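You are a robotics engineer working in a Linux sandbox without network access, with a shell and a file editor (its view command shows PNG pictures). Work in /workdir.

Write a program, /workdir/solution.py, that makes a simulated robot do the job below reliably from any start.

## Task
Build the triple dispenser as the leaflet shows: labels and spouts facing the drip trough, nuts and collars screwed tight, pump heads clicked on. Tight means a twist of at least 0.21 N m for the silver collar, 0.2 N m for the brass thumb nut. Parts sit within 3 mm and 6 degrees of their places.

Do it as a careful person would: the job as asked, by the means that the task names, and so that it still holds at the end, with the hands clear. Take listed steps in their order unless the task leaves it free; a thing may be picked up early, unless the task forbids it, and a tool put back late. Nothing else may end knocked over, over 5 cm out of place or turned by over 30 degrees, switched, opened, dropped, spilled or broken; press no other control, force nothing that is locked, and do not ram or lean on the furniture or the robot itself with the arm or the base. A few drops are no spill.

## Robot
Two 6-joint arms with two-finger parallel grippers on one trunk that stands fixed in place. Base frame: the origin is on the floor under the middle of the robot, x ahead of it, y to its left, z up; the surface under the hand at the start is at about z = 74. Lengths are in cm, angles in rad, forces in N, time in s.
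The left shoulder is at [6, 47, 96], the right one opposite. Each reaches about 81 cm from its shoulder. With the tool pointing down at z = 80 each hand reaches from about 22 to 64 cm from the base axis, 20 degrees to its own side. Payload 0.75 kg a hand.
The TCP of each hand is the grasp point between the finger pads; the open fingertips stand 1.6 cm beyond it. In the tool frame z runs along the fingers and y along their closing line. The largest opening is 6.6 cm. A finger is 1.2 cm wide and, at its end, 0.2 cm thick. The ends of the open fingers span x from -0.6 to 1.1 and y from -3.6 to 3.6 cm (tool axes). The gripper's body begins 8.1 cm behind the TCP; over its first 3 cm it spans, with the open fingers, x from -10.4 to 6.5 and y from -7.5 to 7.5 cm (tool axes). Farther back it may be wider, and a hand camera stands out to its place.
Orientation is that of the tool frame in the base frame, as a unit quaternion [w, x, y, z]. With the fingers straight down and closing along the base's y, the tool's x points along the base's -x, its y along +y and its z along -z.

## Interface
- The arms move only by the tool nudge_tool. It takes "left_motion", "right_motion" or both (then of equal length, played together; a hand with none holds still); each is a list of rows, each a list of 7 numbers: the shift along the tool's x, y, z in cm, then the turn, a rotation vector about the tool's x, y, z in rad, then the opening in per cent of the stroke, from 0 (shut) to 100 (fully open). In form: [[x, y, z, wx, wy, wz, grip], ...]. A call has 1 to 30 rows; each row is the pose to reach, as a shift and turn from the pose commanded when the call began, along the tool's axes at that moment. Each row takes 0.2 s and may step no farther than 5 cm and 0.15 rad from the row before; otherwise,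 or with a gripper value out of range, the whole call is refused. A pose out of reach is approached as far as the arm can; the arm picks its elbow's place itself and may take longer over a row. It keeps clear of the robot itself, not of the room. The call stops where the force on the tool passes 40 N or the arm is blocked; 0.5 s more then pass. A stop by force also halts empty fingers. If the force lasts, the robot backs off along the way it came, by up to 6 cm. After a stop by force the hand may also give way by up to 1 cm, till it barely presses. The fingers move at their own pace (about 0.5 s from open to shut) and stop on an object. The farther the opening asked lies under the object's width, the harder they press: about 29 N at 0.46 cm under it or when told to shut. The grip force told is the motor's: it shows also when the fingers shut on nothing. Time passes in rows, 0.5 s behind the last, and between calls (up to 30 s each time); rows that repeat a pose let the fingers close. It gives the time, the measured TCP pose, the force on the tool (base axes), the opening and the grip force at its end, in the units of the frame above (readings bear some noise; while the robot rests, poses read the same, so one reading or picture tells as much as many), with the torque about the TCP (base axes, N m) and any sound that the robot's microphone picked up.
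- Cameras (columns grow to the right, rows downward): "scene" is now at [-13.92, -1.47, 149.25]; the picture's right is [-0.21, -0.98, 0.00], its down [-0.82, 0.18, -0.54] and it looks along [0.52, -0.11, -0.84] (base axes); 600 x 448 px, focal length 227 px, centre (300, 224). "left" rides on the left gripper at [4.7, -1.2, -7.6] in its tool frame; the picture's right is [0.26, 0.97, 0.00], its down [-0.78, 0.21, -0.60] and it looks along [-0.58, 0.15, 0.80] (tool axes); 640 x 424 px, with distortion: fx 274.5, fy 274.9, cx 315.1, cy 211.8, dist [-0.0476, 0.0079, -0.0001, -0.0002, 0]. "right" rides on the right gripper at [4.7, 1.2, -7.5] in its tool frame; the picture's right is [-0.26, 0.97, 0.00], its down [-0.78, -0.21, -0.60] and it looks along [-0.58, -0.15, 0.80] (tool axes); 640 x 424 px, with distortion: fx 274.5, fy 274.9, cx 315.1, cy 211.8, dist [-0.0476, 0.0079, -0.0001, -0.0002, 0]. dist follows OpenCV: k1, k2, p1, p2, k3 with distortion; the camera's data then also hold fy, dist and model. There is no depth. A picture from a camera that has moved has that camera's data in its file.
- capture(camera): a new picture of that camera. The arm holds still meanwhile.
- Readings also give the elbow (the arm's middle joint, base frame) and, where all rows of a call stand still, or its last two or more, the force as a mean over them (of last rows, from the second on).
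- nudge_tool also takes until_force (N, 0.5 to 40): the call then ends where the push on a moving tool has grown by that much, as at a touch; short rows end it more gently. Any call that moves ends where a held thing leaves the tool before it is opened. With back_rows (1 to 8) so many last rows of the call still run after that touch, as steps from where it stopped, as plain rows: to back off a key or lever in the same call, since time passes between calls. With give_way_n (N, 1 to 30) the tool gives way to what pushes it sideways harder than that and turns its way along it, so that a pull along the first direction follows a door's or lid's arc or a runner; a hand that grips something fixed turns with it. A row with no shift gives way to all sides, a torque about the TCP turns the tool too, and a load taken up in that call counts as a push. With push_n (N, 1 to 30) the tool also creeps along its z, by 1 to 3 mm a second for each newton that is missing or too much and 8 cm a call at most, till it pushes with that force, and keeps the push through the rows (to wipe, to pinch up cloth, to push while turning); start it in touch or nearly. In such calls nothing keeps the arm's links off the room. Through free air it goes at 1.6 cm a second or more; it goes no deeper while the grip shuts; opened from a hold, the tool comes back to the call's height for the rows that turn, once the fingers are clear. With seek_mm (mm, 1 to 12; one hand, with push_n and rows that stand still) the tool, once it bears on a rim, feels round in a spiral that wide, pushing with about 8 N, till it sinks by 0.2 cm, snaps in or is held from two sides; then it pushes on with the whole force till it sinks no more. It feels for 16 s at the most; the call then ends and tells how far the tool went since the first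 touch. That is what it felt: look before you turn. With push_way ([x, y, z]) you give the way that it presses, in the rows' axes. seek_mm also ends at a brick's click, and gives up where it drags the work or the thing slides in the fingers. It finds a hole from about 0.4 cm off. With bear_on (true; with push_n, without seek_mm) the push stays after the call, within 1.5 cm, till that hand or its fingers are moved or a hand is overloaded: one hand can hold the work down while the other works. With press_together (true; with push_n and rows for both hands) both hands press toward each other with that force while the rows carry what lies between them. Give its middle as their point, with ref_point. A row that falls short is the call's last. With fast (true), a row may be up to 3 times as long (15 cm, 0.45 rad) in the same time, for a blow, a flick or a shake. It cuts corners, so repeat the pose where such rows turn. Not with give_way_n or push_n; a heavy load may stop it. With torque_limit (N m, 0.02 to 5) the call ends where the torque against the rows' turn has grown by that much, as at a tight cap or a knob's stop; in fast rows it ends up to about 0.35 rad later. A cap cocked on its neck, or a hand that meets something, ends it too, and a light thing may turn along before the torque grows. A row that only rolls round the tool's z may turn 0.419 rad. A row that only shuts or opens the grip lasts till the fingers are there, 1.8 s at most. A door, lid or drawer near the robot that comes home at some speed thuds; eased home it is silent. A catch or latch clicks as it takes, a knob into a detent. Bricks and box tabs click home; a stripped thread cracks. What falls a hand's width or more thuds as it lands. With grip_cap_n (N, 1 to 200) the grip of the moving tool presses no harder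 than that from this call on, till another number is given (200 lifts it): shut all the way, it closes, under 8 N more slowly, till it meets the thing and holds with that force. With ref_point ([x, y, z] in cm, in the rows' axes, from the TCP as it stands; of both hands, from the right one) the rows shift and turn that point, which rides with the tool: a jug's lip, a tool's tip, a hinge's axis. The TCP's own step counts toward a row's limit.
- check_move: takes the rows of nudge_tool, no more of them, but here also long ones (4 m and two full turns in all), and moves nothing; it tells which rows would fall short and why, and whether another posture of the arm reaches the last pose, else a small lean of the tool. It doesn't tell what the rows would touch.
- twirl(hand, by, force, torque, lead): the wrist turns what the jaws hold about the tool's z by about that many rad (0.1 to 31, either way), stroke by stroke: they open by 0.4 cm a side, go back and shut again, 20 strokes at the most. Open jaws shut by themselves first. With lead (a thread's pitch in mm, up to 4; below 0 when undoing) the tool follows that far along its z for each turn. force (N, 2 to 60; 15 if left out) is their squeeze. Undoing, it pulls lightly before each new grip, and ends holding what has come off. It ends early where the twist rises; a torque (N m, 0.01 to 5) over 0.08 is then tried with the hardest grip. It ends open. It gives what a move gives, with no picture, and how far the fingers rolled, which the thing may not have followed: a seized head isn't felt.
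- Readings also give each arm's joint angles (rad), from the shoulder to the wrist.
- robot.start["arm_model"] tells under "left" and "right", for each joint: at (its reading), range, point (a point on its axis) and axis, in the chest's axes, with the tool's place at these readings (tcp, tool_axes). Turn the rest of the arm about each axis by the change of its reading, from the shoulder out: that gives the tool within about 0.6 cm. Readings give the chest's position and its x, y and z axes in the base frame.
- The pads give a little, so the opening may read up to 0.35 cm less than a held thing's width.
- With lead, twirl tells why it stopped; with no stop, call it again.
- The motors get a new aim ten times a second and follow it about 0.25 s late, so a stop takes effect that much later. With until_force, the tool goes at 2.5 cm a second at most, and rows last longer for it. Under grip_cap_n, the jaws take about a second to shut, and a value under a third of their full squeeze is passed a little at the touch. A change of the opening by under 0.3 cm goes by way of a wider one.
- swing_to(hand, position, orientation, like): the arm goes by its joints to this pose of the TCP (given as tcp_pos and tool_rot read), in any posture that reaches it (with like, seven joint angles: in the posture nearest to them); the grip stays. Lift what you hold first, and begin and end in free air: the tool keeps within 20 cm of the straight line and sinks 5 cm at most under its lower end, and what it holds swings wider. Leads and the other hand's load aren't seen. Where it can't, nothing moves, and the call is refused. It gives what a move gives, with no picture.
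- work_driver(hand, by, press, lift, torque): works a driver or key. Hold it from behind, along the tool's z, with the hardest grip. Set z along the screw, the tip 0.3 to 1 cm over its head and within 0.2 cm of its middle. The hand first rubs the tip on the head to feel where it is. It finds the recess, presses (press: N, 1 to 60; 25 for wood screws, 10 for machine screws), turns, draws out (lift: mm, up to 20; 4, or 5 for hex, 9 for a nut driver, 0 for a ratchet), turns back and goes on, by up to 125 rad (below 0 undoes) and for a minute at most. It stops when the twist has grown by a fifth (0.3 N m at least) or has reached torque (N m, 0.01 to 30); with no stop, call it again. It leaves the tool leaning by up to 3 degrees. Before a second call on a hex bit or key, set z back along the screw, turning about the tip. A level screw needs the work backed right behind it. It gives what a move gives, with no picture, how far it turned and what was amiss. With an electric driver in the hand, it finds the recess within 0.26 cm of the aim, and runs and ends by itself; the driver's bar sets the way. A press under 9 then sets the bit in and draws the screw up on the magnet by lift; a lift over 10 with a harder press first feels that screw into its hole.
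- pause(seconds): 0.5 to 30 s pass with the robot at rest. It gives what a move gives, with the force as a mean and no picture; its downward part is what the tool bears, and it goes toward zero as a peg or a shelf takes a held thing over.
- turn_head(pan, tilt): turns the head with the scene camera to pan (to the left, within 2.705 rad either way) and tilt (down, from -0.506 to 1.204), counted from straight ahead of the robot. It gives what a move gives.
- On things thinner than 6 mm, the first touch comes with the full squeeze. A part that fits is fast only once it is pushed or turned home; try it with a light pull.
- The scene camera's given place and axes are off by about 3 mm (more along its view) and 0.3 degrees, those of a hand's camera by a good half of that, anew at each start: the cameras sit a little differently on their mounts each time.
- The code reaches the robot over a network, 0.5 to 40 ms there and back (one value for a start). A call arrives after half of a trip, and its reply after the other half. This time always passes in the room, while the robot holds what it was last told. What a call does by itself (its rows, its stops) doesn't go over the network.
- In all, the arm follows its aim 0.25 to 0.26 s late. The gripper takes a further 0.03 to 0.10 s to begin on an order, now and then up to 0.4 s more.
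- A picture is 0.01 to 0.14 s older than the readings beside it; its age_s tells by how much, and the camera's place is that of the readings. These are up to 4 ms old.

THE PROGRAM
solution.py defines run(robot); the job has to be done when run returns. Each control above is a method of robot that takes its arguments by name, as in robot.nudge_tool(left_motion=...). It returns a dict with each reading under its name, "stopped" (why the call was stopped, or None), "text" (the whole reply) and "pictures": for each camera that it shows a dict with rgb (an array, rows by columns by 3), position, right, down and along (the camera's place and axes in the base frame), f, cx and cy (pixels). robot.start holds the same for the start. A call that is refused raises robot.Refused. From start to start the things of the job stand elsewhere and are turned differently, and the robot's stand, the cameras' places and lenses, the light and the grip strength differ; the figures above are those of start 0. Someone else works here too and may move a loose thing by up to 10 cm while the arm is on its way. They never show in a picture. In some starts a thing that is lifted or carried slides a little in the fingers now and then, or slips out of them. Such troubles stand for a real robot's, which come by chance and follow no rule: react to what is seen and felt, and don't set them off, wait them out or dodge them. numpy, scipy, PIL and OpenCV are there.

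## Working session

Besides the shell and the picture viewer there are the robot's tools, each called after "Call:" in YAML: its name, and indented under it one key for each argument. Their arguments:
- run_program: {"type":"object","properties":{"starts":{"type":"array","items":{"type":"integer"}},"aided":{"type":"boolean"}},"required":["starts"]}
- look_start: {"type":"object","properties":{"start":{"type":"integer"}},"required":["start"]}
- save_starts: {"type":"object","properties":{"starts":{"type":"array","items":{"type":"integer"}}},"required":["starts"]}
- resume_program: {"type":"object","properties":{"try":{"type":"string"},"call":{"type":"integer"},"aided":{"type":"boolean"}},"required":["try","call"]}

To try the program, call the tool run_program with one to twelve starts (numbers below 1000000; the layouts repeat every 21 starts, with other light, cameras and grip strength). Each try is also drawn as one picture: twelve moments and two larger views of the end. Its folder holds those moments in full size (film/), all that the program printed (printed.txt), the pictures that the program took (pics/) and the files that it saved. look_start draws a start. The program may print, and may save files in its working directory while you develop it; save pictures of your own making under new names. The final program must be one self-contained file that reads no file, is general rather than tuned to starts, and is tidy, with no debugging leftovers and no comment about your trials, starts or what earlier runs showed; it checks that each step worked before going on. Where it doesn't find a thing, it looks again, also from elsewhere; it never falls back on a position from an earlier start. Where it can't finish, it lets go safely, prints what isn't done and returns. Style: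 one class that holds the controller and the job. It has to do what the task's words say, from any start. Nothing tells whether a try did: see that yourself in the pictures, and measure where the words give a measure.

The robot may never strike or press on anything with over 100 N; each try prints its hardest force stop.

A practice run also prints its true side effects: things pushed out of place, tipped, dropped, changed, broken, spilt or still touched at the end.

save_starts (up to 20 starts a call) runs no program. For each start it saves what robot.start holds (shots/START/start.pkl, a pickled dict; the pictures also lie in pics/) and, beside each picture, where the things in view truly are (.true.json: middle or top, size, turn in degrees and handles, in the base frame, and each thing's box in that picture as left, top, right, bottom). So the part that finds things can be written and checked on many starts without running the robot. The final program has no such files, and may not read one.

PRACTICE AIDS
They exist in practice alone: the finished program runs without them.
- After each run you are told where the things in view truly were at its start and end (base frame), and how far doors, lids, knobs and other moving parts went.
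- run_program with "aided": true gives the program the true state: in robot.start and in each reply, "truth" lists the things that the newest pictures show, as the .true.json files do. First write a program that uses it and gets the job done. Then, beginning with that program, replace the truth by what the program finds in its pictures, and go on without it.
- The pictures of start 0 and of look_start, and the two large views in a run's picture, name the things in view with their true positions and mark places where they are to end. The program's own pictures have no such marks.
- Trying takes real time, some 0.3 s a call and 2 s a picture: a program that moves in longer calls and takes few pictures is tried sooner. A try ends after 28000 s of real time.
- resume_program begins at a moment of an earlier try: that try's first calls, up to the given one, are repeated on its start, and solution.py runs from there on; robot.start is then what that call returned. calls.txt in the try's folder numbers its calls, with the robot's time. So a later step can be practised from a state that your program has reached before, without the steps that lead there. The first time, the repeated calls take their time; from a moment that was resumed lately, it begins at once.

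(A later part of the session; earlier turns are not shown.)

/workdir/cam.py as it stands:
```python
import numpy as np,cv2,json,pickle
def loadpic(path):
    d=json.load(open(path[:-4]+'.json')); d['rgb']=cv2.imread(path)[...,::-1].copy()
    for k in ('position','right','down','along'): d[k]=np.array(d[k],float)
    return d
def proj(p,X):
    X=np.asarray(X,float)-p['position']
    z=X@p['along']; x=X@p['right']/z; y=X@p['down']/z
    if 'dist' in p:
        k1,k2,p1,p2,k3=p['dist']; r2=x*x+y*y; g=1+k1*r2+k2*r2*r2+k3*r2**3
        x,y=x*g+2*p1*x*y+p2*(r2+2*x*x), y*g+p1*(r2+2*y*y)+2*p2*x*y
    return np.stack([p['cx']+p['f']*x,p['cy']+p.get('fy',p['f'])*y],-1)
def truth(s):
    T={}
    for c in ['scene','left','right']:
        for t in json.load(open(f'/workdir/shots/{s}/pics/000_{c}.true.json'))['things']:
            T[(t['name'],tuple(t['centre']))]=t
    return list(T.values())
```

View /workdir/v/b.png

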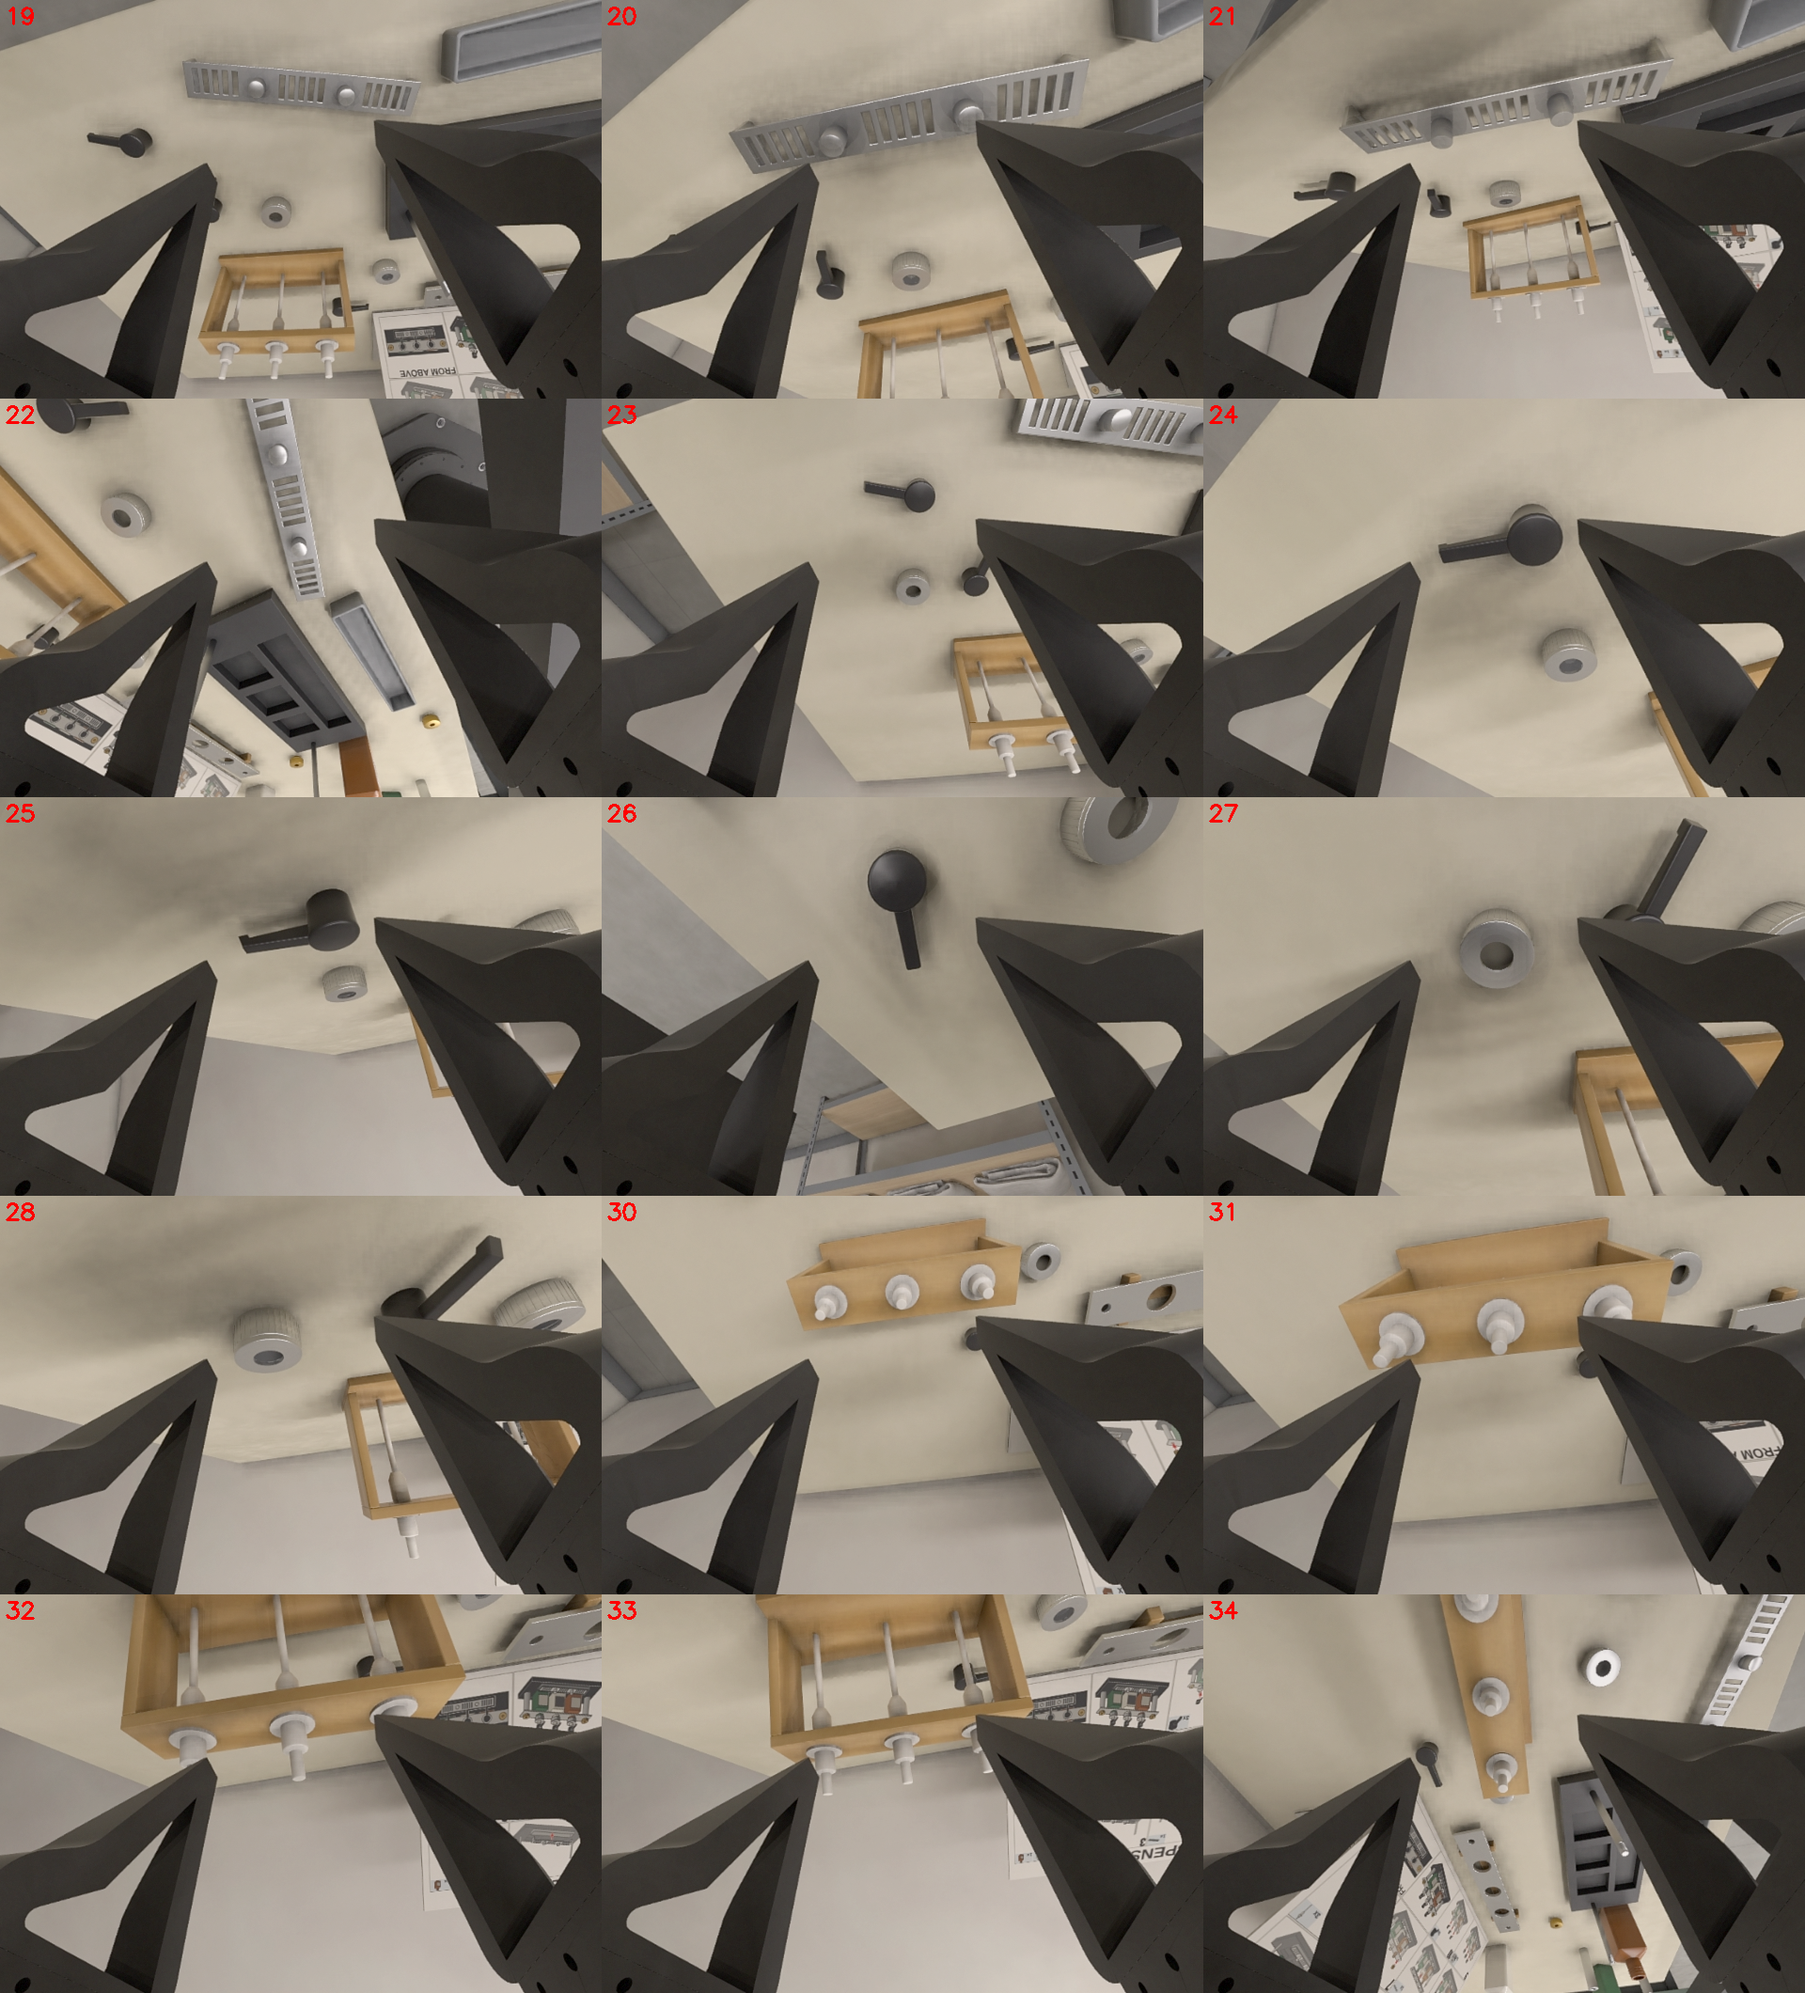

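View /workdir/v/a.png

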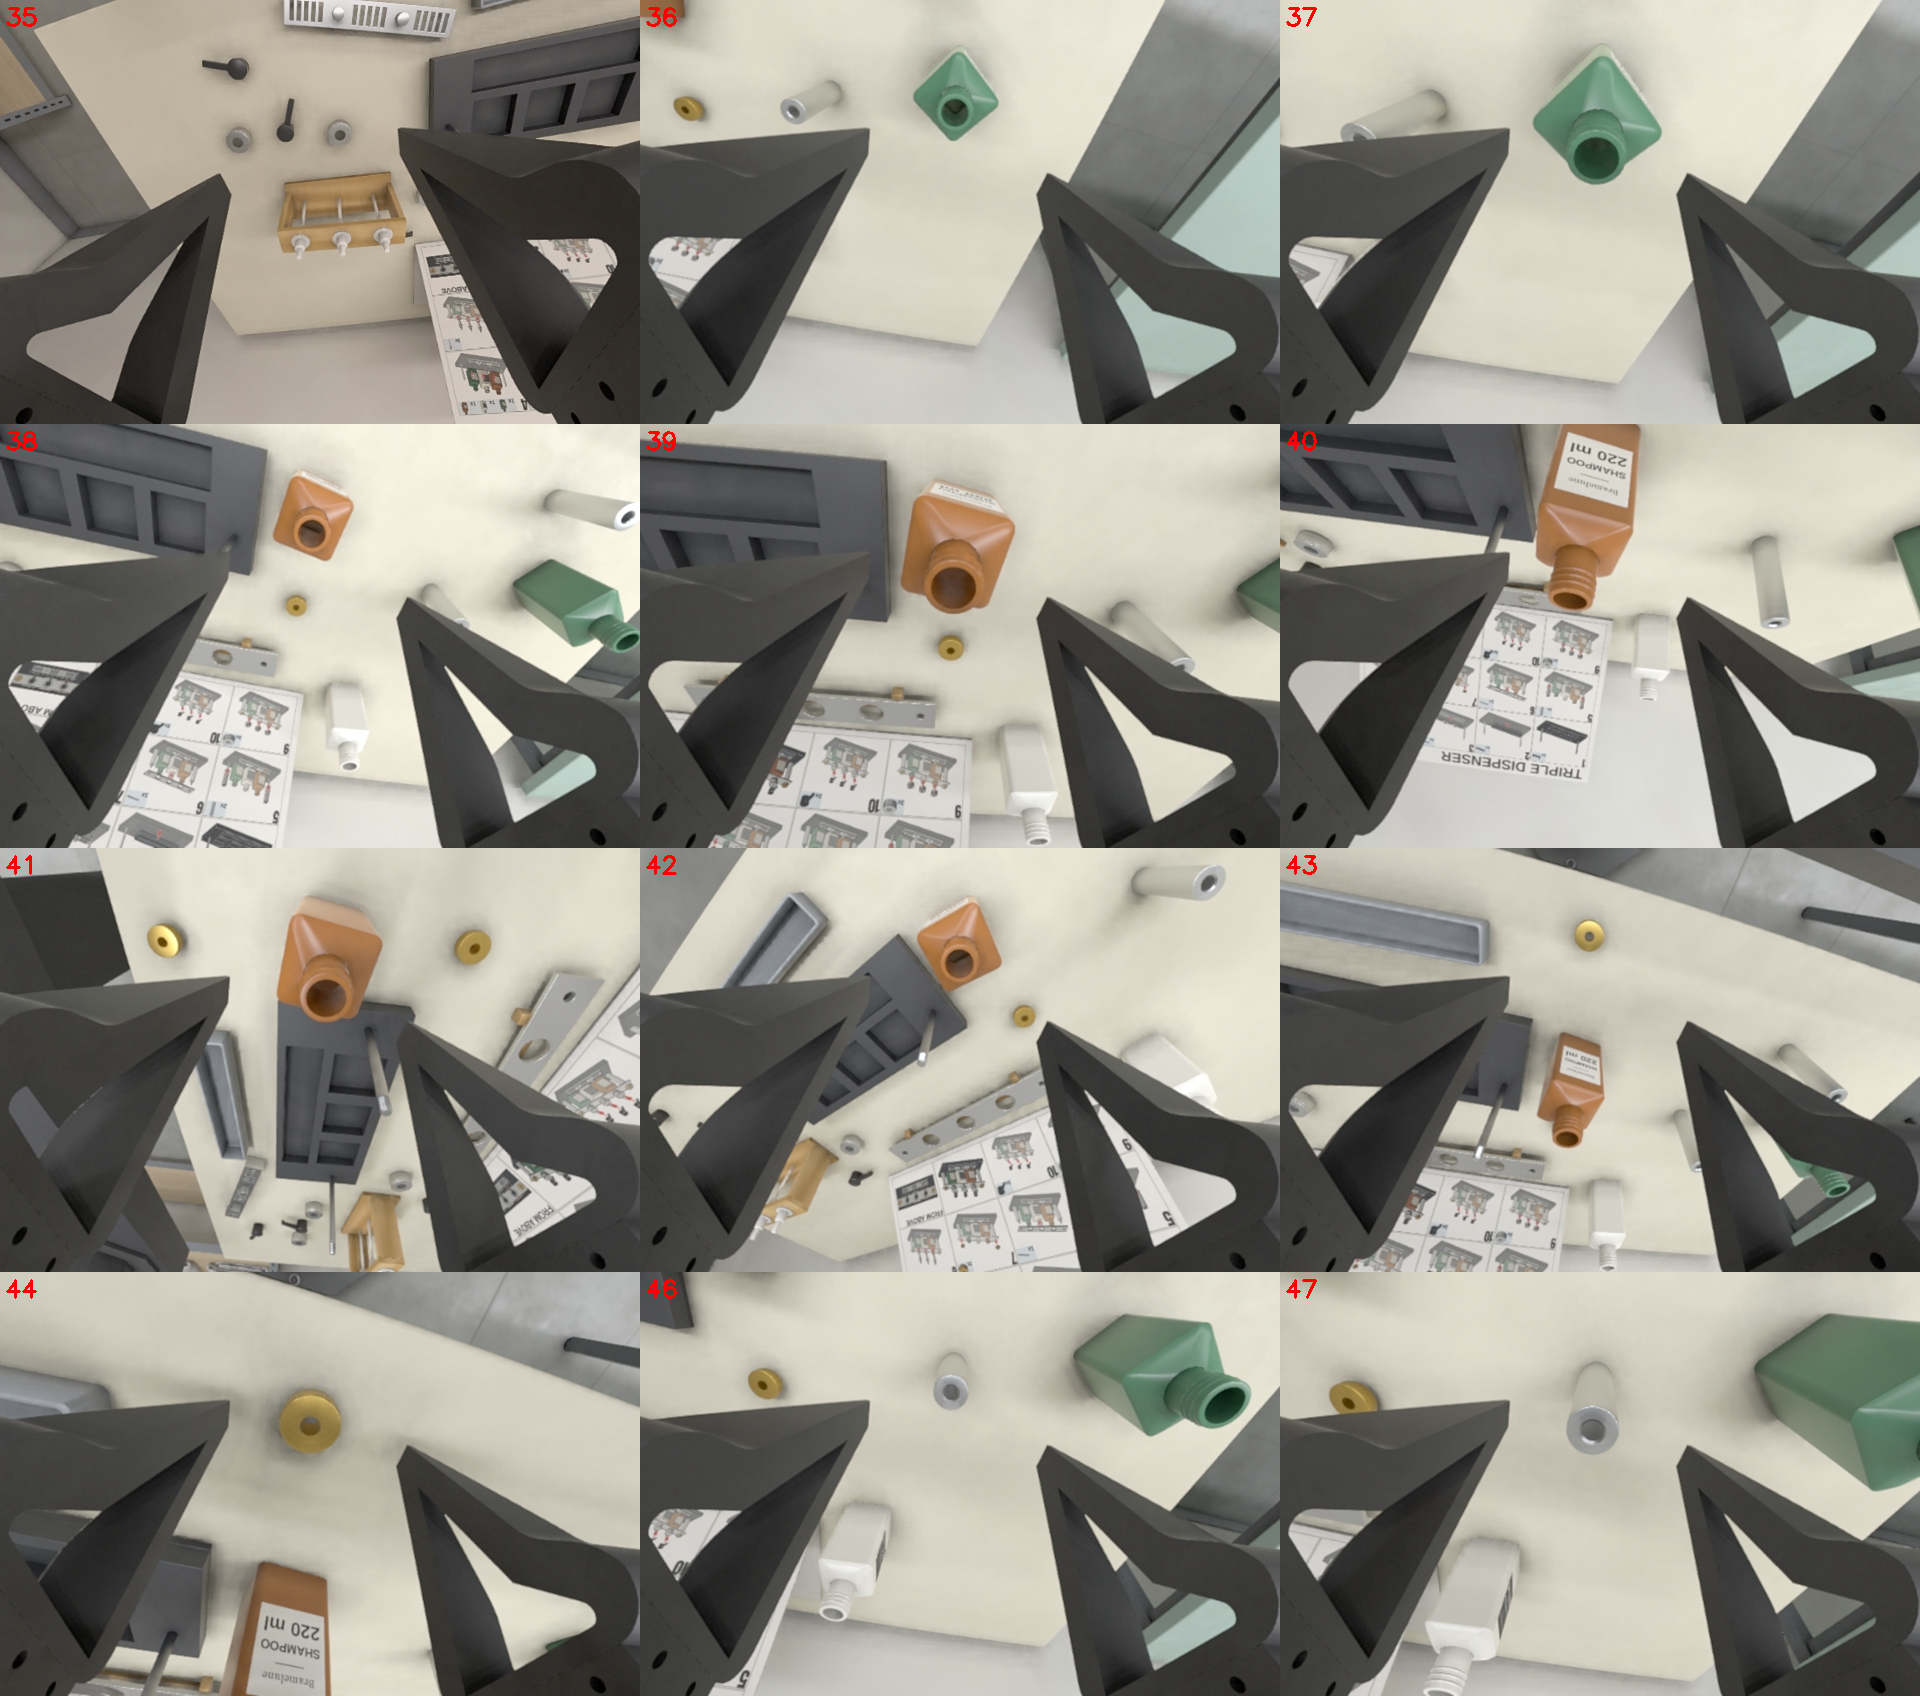

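```bash
cd /workdir
python3 - <<'E'
from cam import *
for s in range(20):
    T=truth(s)
    out=[]
    for t in T:
        c=np.array(t['centre']); d=min(np.hypot(c[0]-6,c[1]-47),np.hypot(c[0]-6,c[1]+47))
        if d>56: out.append(f"{t['name'].split()[-1]} {d:.0f}")
    print(s,{t['foot_top_z'][0] for t in T},{tuple(t['size']) for t in T}-{tuple(t['size']) for t in truth(0)},out)
for s in range(0,20,3):
    st=pickle.load(open(f'shots/{s}/start.pkl','rb'))
    from scipy.spatial.transform import Rotation as Rot
    for h in ('left','right'):
        p=st['pictures'][h]; w,x,y,z=st[h+'_tool_rot']; R=Rot.from_quat([x,y,z,w]).as_matrix()
        print(s,h,np.round(R.T@(p['position']-st[h+'_tcp_pos']),2),np.round(R.T@p['along'],3),np.round(R.T@p['right'],3),p['f'],p['fy'],p['cx'],p['cy'],p['dist'][:2],st['chest position'])
E
```

```text
0 {74.0, 75.1, 75.4} set() ['bottle 68', 'bar 70', 'head 60']
1 {74.0, 75.1, 75.4} set() ['rack 63', 'bar 73', 'collar 57']
2 {74.0, 75.1, 75.4} set() ['rack 57', 'pump 61', 'pump 57', 'bar 66']
3 {74.0, 75.1, 75.4} set() ['bottle 63', 'bar 65', 'collar 57']
4 {74.0, 75.1, 75.4} set() ['rack 57', 'pump 57', 'bar 65', 'head 63']
5 {74.0, 75.1, 75.4} set() ['rack 66', 'bottle 65', 'bar 70']
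6 {74.0, 75.1, 75.4} set() ['rack 62', 'bottle 63', 'bottle 62', 'bar 70', 'collar 66', 'head 59', 'collar 56']
7 {74.0, 75.1, 75.4} set() ['rack 59', 'pump 58', 'bar 67', 'collar 63']
8 {74.0, 75.1, 75.4} set() ['bottle 60', 'bottle 57', 'bar 70']
9 {74.0, 75.1, 75.4} set() ['rack 64', 'bottle 60', 'bar 71', 'collar 67']
10 {74.0, 75.1, 75.4} set() ['rack 59', 'bar 73', 'head 69']
11 {74.0, 75.1, 75.4} set() ['rack 59', 'bar 67', 'collar 69', 'collar 63']
12 {74.0, 75.1, 75.4} set() ['bottle 57', 'bar 68']
13 {74.0, 75.1, 75.4} set() ['rack 63', 'bottle 62', 'pump 58', 'bar 72', 'collar 67']
14 {74.0, 75.1, 75.4} set() ['rack 59', 'pump 68', 'bottle 60', 'pump 66', 'pump 64', 'bar 70']
15 {74.0, 75.1, 75.4} set() ['rack 63', 'bottle 68', 'pump 69', 'pump 66', 'bottle 58', 'pump 64', 'bar 71', 'collar 60']
16 {74.0, 75.1, 75.4} set() ['bottle 57', 'bar 66']
17 {74.0, 75.1, 75.4} set() ['bottle 64', 'bar 67']
18 {74.0, 75.1, 75.4} set() ['rack 66', 'pump 62', 'bottle 57', 'pump 60', 'pump 59', 'bar 73']
19 {74.0, 75.1, 75.4} set() ['pump 57', 'bar 62']
0 left [ 4.72 -1.26 -7.55] [-0.577  0.151  0.803] [0.255 0.967 0.002] 274.5 274.9 315.1 211.8 [-0.0476  0.0079] [-0.01, -0.01, 96.01]
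0 right [ 4.71  1.24 -7.59] [-0.577 -0.153  0.802] [-0.256  0.967 -0.   ] 274.5 274.9 315.1 211.8 [-0.0476  0.0079] [-0.01, -0.01, 96.01]
3 left [ 4.65 -1.21 -7.57] [-0.576  0.152  0.803] [0.256 0.967 0.   ] 274.5 274.9 315.1 211.8 [-0.0476  0.0079] [-0.01, 0.0, 96.0]
3 right [ 4.72  1.25 -7.6 ] [-0.576 -0.155  0.803] [-0.259  0.966  0.001] 274.5 274.9 315.1 211.8 [-0.0476  0.0079] [-0.01, 0.0, 96.0]
6 left [ 4.66 -1.32 -7.58] [-0.576  0.152  0.803] [0.257 0.966 0.001] 274.5 274.9 315.1 211.8 [-0.0476  0.0079] [0.02, 0.02, 95.99]
6 right [ 4.73  1.29 -7.62] [-0.577 -0.154  0.802] [-0.256  0.967  0.001] 274.5 274.9 315.1 211.8 [-0.0476  0.0079] [0.02, 0.02, 95.99]
9 left [ 4.72 -1.21 -7.54] [-0.575  0.151  0.804] [0.257 0.966 0.003] 274.5 274.9 315.1 211.8 [-0.0476  0.0079] [-0.0, -0.01, 96.01]
9 right [ 4.73  1.22 -7.58] [-0.576 -0.154  0.802] [-0.256  0.967  0.002] 274.5 274.9 315.1 211.8 [-0.0476  0.0079] [-0.0, -0.01, 96.01]
12 left [ 4.77 -1.18 -7.57] [-0.577  0.152  0.802] [0.256 0.967 0.001] 274.5 274.9 315.1 211.8 [-0.0476  0.0079] [-0.01, 0.01, 96.01]
12 right [ 4.68  1.26 -7.61] [-0.576 -0.153  0.803] [-0.256  0.967  0.001] 274.5 274.9 315.1 211.8 [-0.0476  0.0079] [-0.01, 0.01, 96.01]
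15 left [ 4.82 -1.27 -7.59] [-0.578  0.153  0.802] [0.256 0.967 0.001] 274.5 274.9 315.1 211.8 [-0.0476  0.0079] [0.01, -0.01, 95.98]
15 right [ 4.71  1.23 -7.61] [-0.577 -0.155  0.802] [-0.258  0.966  0.001] 274.5 274.9 315.1 211.8 [-0.0476  0.0079] [0.01, -0.01, 95.98]
18 left [ 4.74 -1.21 -7.56] [-0.576  0.155  0.803] [ 0.258  0.966 -0.002] 274.5 274.9 315.1 211.8 [-0.0476  0.0079] [0.0, 0.0, 95.99]
18 right [ 4.73  1.26 -7.59] [-0.578 -0.153  0.802] [-0.255  0.967  0.001] 274.5 274.9 315.1 211.8 [-0.0476  0.0079] [0.0, 0.0, 95.99]
```

```bash
cd /workdir; python3 - <<'E'
import cv2,numpy as np,pickle
st,log=pickle.load(open('runs/004_start0/log.pkl','rb'))
im=log[2]['pic']['rgb'][...,::-1]
im=(255*(im/255.)**0.5).astype(np.uint8)[0:220,110:590]
im=cv2.resize(im,None,fx=3,fy=3,interpolation=cv2.INTER_CUBIC)
cv2.imwrite('v/a.png',im)
E
```

```text
(no output)
```

View /workdir/v/a.png

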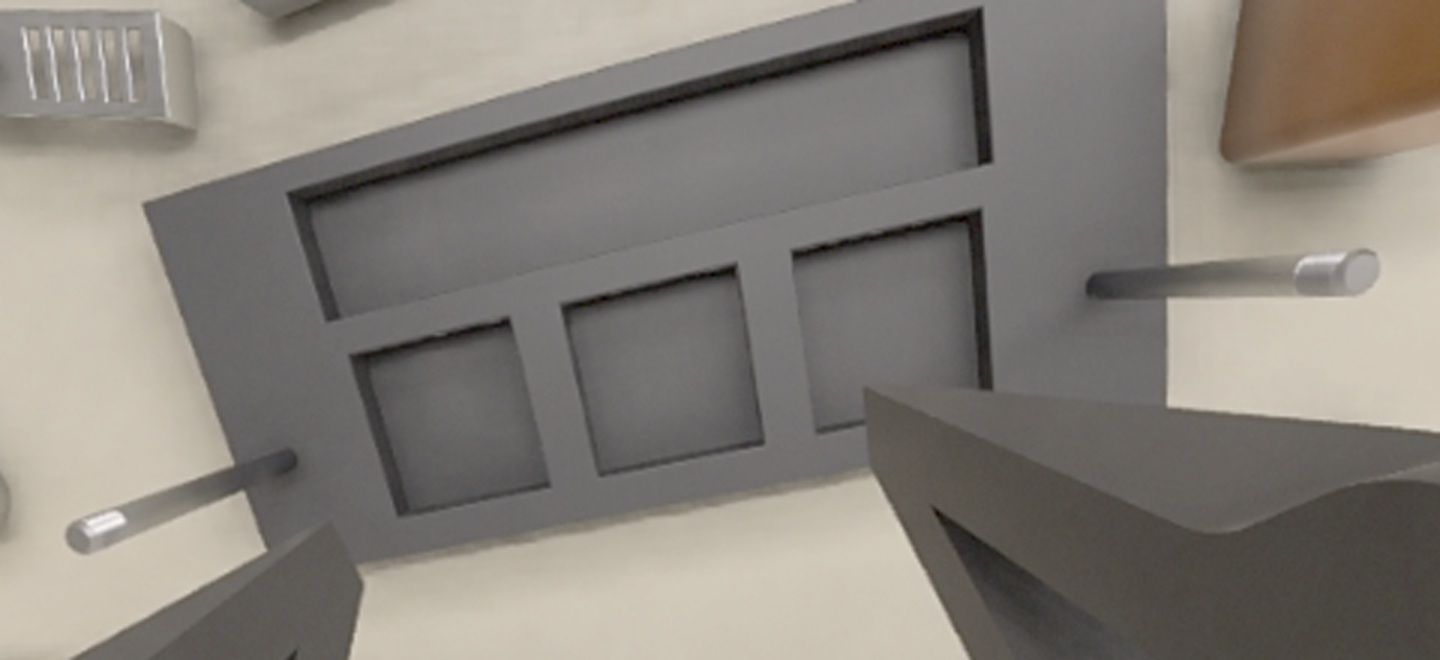

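```bash
cd /workdir; mkdir -p src; cat > src/a_geom.py <<'E'
import cv2
import numpy as np
from scipy import ndimage
from scipy.spatial.transform import Rotation

TABLE = 74.0
UP = np.array([0.0, 0.0, 1.0])
DOWN = np.diag([-1.0, 1.0, -1.0])


# ------------------------------------------------------------------ poses

def turn(vec):
    """Rotation matrix of a rotation vector."""
    return cv2.Rodrigues(np.asarray(vec, float))[0]


def turn_of(rot):
    """Rotation vector of a rotation matrix."""
    return Rotation.from_matrix(rot).as_rotvec()


def pose(pos=(0, 0, 0), rot=None):
    out = np.eye(4)
    out[:3, 3] = pos
    if rot is not None:
        out[:3, :3] = rot
    return out


def standing(x, y, yaw=0.0, z=TABLE):
    return pose((x, y, z), turn((0, 0, yaw)))


def inv(T):
    return pose(-T[:3, :3].T @ T[:3, 3], T[:3, :3].T)


def apply(T, pts):
    return np.asarray(pts, float) @ T[:3, :3].T + T[:3, 3]


def shifted(T, by):
    return pose(T[:3, 3] + by, T[:3, :3])


def stepped(T, step, pivot=None):
    """T shifted by step[:3] and turned by step[3:] about a pivot, both in the outer frame."""
    pivot = T[:3, 3] if pivot is None else pivot
    rot = turn(step[3:])
    return pose(rot @ (T[:3, 3] - pivot) + pivot + step[:3], rot @ T[:3, :3])


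def gap(A, B):
    """The step that takes pose A to pose B."""
    return np.r_[B[:3, 3] - A[:3, 3], turn_of(B[:3, :3] @ A[:3, :3].T)]


def yaw_of(T):
    return np.arctan2(T[1, 0], T[0, 0])


def wrap(angle, period=2 * np.pi):
    return (angle + period / 2) % period - period / 2


def norm(vec):
    return float(np.linalg.norm(vec))
E
cat > src/b_shape.py <<'E'


# ------------------------------------------------------------------ shapes

class Shape:
    """A part as upright prisms with rounded corners, and the edges that a camera sees of it."""

    def __init__(self):
        self.solids = np.zeros((0, 7))
        self.points = np.zeros((0, 3))
        self.tangents = np.zeros((0, 3))
        self.weights = np.zeros(0)
        self.walls = []

    def line(self, start, end, weight=1.0, pitch=0.3):
        start, end = np.asarray(start, float), np.asarray(end, float)
        count = max(2, int(norm(end - start) / pitch))
        along = (np.arange(count) + 0.5) / count
        self._add(start + along[:, None] * (end - start),
                  np.tile((end - start) / norm(end - start), (count, 1)), weight)
        return self

    def rim(self, x, y, a, b, r, z, weight=1.0):
        """A level outline with half sizes a, b and corner radius r."""
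        for k in range(4):
            c, s = np.cos(k * np.pi / 2), np.sin(k * np.pi / 2)
            out, side = (a, b) if k % 2 == 0 else (b, a)
            if side - r > 0.2:
                mid, half = np.array([x + c * out, y + s * out, z]), np.array([-s, c, 0]) * (side - max(r, 0.1))
                self.line(mid - half, mid + half, weight)
            if r > 0.25:
                count = int(np.clip(r * 7, 3, 12))
                angle = (k + (np.arange(count) + 0.5) / count) * np.pi / 2
                cs, sn = np.cos(angle), np.sin(angle)
                self._add(np.c_[x + np.sign(cs) * (a - r) + r * cs, y + np.sign(sn) * (b - r) + r * sn, z + 0 * cs],
                          np.c_[-sn, cs, 0 * cs], weight)
        return self

    def ring(self, x, y, r, z, weight=1.0):
        return self.rim(x, y, r, r, r, z, weight)

    def solid(self, x, y, a, b, r, z0, z1, top=1.0, foot=1.0, wall=1.0):
        """A prism that hides what lies behind it; top, foot and wall weigh its edges."""
        self.solids = np.vstack([self.solids, [x, y, a, b, r, z0, z1]])
        for z, weight in ((z1, top), (z0, foot)):
            if weight:
                self.rim(x, y, a, b, r, z, weight)
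        if wall:
            self.walls.append((x, y, a, b, r, z0, z1, wall))
        return self

    def round(self, x, y, r, z0, z1, **weights):
        return self.solid(x, y, r, r, r, z0, z1, **weights)

    def filler(self, x0, x1, y0, y1, z0, z1):
        return self.solid((x0 + x1) / 2, (y0 + y1) / 2, (x1 - x0) / 2, (y1 - y0) / 2, 0, z0, z1, 0, 0, 0)

    def _add(self, points, tangents, weight):
        self.points = np.vstack([self.points, points])
        self.tangents = np.vstack([self.tangents, tangents])
        self.weights = np.r_[self.weights, np.full(len(points), weight)]

    def edges(self, eye):
        """Points, tangents and weights of the fixed edges and of the outlines seen from eye."""
        points, weights = [self.points], [self.weights]
        for x, y, a, b, r, z0, z1, weight in self.walls:
            corners = np.array([[1, 1], [1, -1], [-1, -1], [-1, 1]]) * (a - r, b - r) + (x, y) - eye[:2]
            dist = np.hypot(*corners.T)
            if (dist < r * 1.02 + 1e-6).any() or (abs(eye[0] - x) < a and abs(eye[1] - y) < b):
                continue
            middle = np.arctan2(y - eye[1], x - eye[0])
            bearing = wrap(np.arctan2(corners[:, 1], corners[:, 0]) - middle)
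            count = max(2, int((z1 - z0) / 0.3))
            heights = z0 + (z1 - z0) * (np.arange(count) + 0.5) / count
            for side in (-1, 1):
                graze = bearing + side * np.arcsin(r / dist)
                k = np.argmax(side * graze)
                spot = eye[:2] + np.sqrt(dist[k] ** 2 - r * r) * np.array(
                    [np.cos(middle + graze[k]), np.sin(middle + graze[k])])
                points.append(np.c_[np.tile(spot, (count, 1)), heights])
                weights.append(np.full(count, weight))
        points = np.vstack(points)
        tangents = np.vstack([self.tangents, np.tile(UP, (len(points) - len(self.points), 1))])
        return points, tangents, np.concatenate(weights)

    def hides(self, eye, points, slack=0.03):
        """Which of the points lie behind this shape for an eye, all in the shape's frame."""
        x, y, a, b, r, z0, z1 = self.solids.T
        way = (points - eye)[:, None, :]
        way = np.where(np.abs(way) < 1e-9, 1e-9, way)
        is_round = r >= np.maximum(a, b) - 1e-6
        cut = np.where(is_round, 0, 0.3 * r) + slack
        low = (np.c_[x - a + cut, y - b + cut, z0 + slack] - eye) / way
        high = (np.c_[x + a - cut, y + b - cut, z1 - slack] - eye) / way
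        enter, leave = np.minimum(low, high).max(2), np.maximum(low, high).min(2)
        off = np.c_[x, y] - eye[:2]
        qa, qb = (way[..., :2] ** 2).sum(2), (way[..., :2] * off).sum(2)
        disc = qb * qb - qa * ((off ** 2).sum(1) - (r - slack) ** 2)
        root = np.sqrt(np.maximum(disc, 0))
        enter = np.where(is_round, np.maximum(enter, (qb - root) / qa), enter)
        leave = np.where(is_round, np.minimum(leave, (qb + root) / qa), leave)
        return ((enter < leave) & (enter < 1) & (leave > 0)).any(1)

    def distance(self, points):
        """Distance of points in the shape's frame to its solids, below 0 inside."""
        x, y, a, b, r, z0, z1 = self.solids.T
        dx = np.abs(points[:, None, 0] - x) - (a - r)
        dy = np.abs(points[:, None, 1] - y) - (b - r)
        flat = np.hypot(np.maximum(dx, 0), np.maximum(dy, 0)) + np.minimum(np.maximum(dx, dy), 0) - r
        tall = np.abs(points[:, None, 2] - (z0 + z1) / 2) - (z1 - z0) / 2
        return (np.hypot(np.maximum(flat, 0), np.maximum(tall, 0)) + np.minimum(np.maximum(flat, tall), 0)).min(1)
E
cat > devlib.py <<'E'
import pickle,json,sys,glob
_src=''.join(open(f).read() for f in sorted(glob.glob('/workdir/src/[a-z]_*.py')))
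exec(compile(_src,'/workdir/v/all.py','exec'))
open('/workdir/v/all.py','w').write(_src)
E
python3 - <<'E'
from devlib import *
st,log=pickle.load(open('runs/004_start0/log.pkl','rb'))
p=log[2]['pic']
K=np.array([[p['f'],0,p['cx']],[0,p['fy'],p['cy']],[0,0,1]])
def und(P): return cv2.undistortPoints(np.array(P,float).reshape(-1,1,2)/3+[110-1/3,-1/3],K,p['dist']).reshape(-1,2)
R=np.c_[p['right'],p['down'],p['along']]
P=[(143,204),(287,193),(984,7),(993,162),(330,322),(350,355),(510,317),(549,486),(397,517),(561,304),(736,263),(764,443),(600,476),(791,252),(983,208),(818,434),(1167,10),(1167,400),(265,545),(365,563),(860,467),(283,461),(1102,286)]
d=np.c_[und(P),np.ones(len(P))]@R.T
for z in (76,):
    X=p['position']+d*((z-p['position'][2])/d[:,2])[:,None]
    print(np.round(X-[43.5,-12.2,74],2))
E
```

```text
[[ -6.97 -14.47   2.  ]
 [ -5.95  -9.83   2.  ]
 [ -5.18  10.55   2.  ]
 [ -1.37  10.35   2.  ]
 [ -2.11  -9.86   2.  ]
 [ -1.    -9.58   2.  ]
 [ -0.77  -4.21   2.  ]
 [  4.58  -4.48   2.  ]
 [  4.36  -9.87   2.  ]
 [ -0.73  -2.57   2.  ]
 [ -0.53   2.82   2.  ]
 [  4.86   2.61   2.  ]
 [  4.66  -2.75   2.  ]
 [ -0.42   4.44   2.  ]
 [ -0.25   9.95   2.  ]
 [  4.97   4.3    2.  ]
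 [ -3.92  15.2    2.  ]
 [  6.38  14.75   2.  ]
 [  4.19 -14.9    2.  ]
 [  5.64 -11.56   2.  ]
 [  6.3    5.41   2.  ]
 [  1.61 -13.09   2.  ]
 [  2.65  13.05   2.  ]]
```

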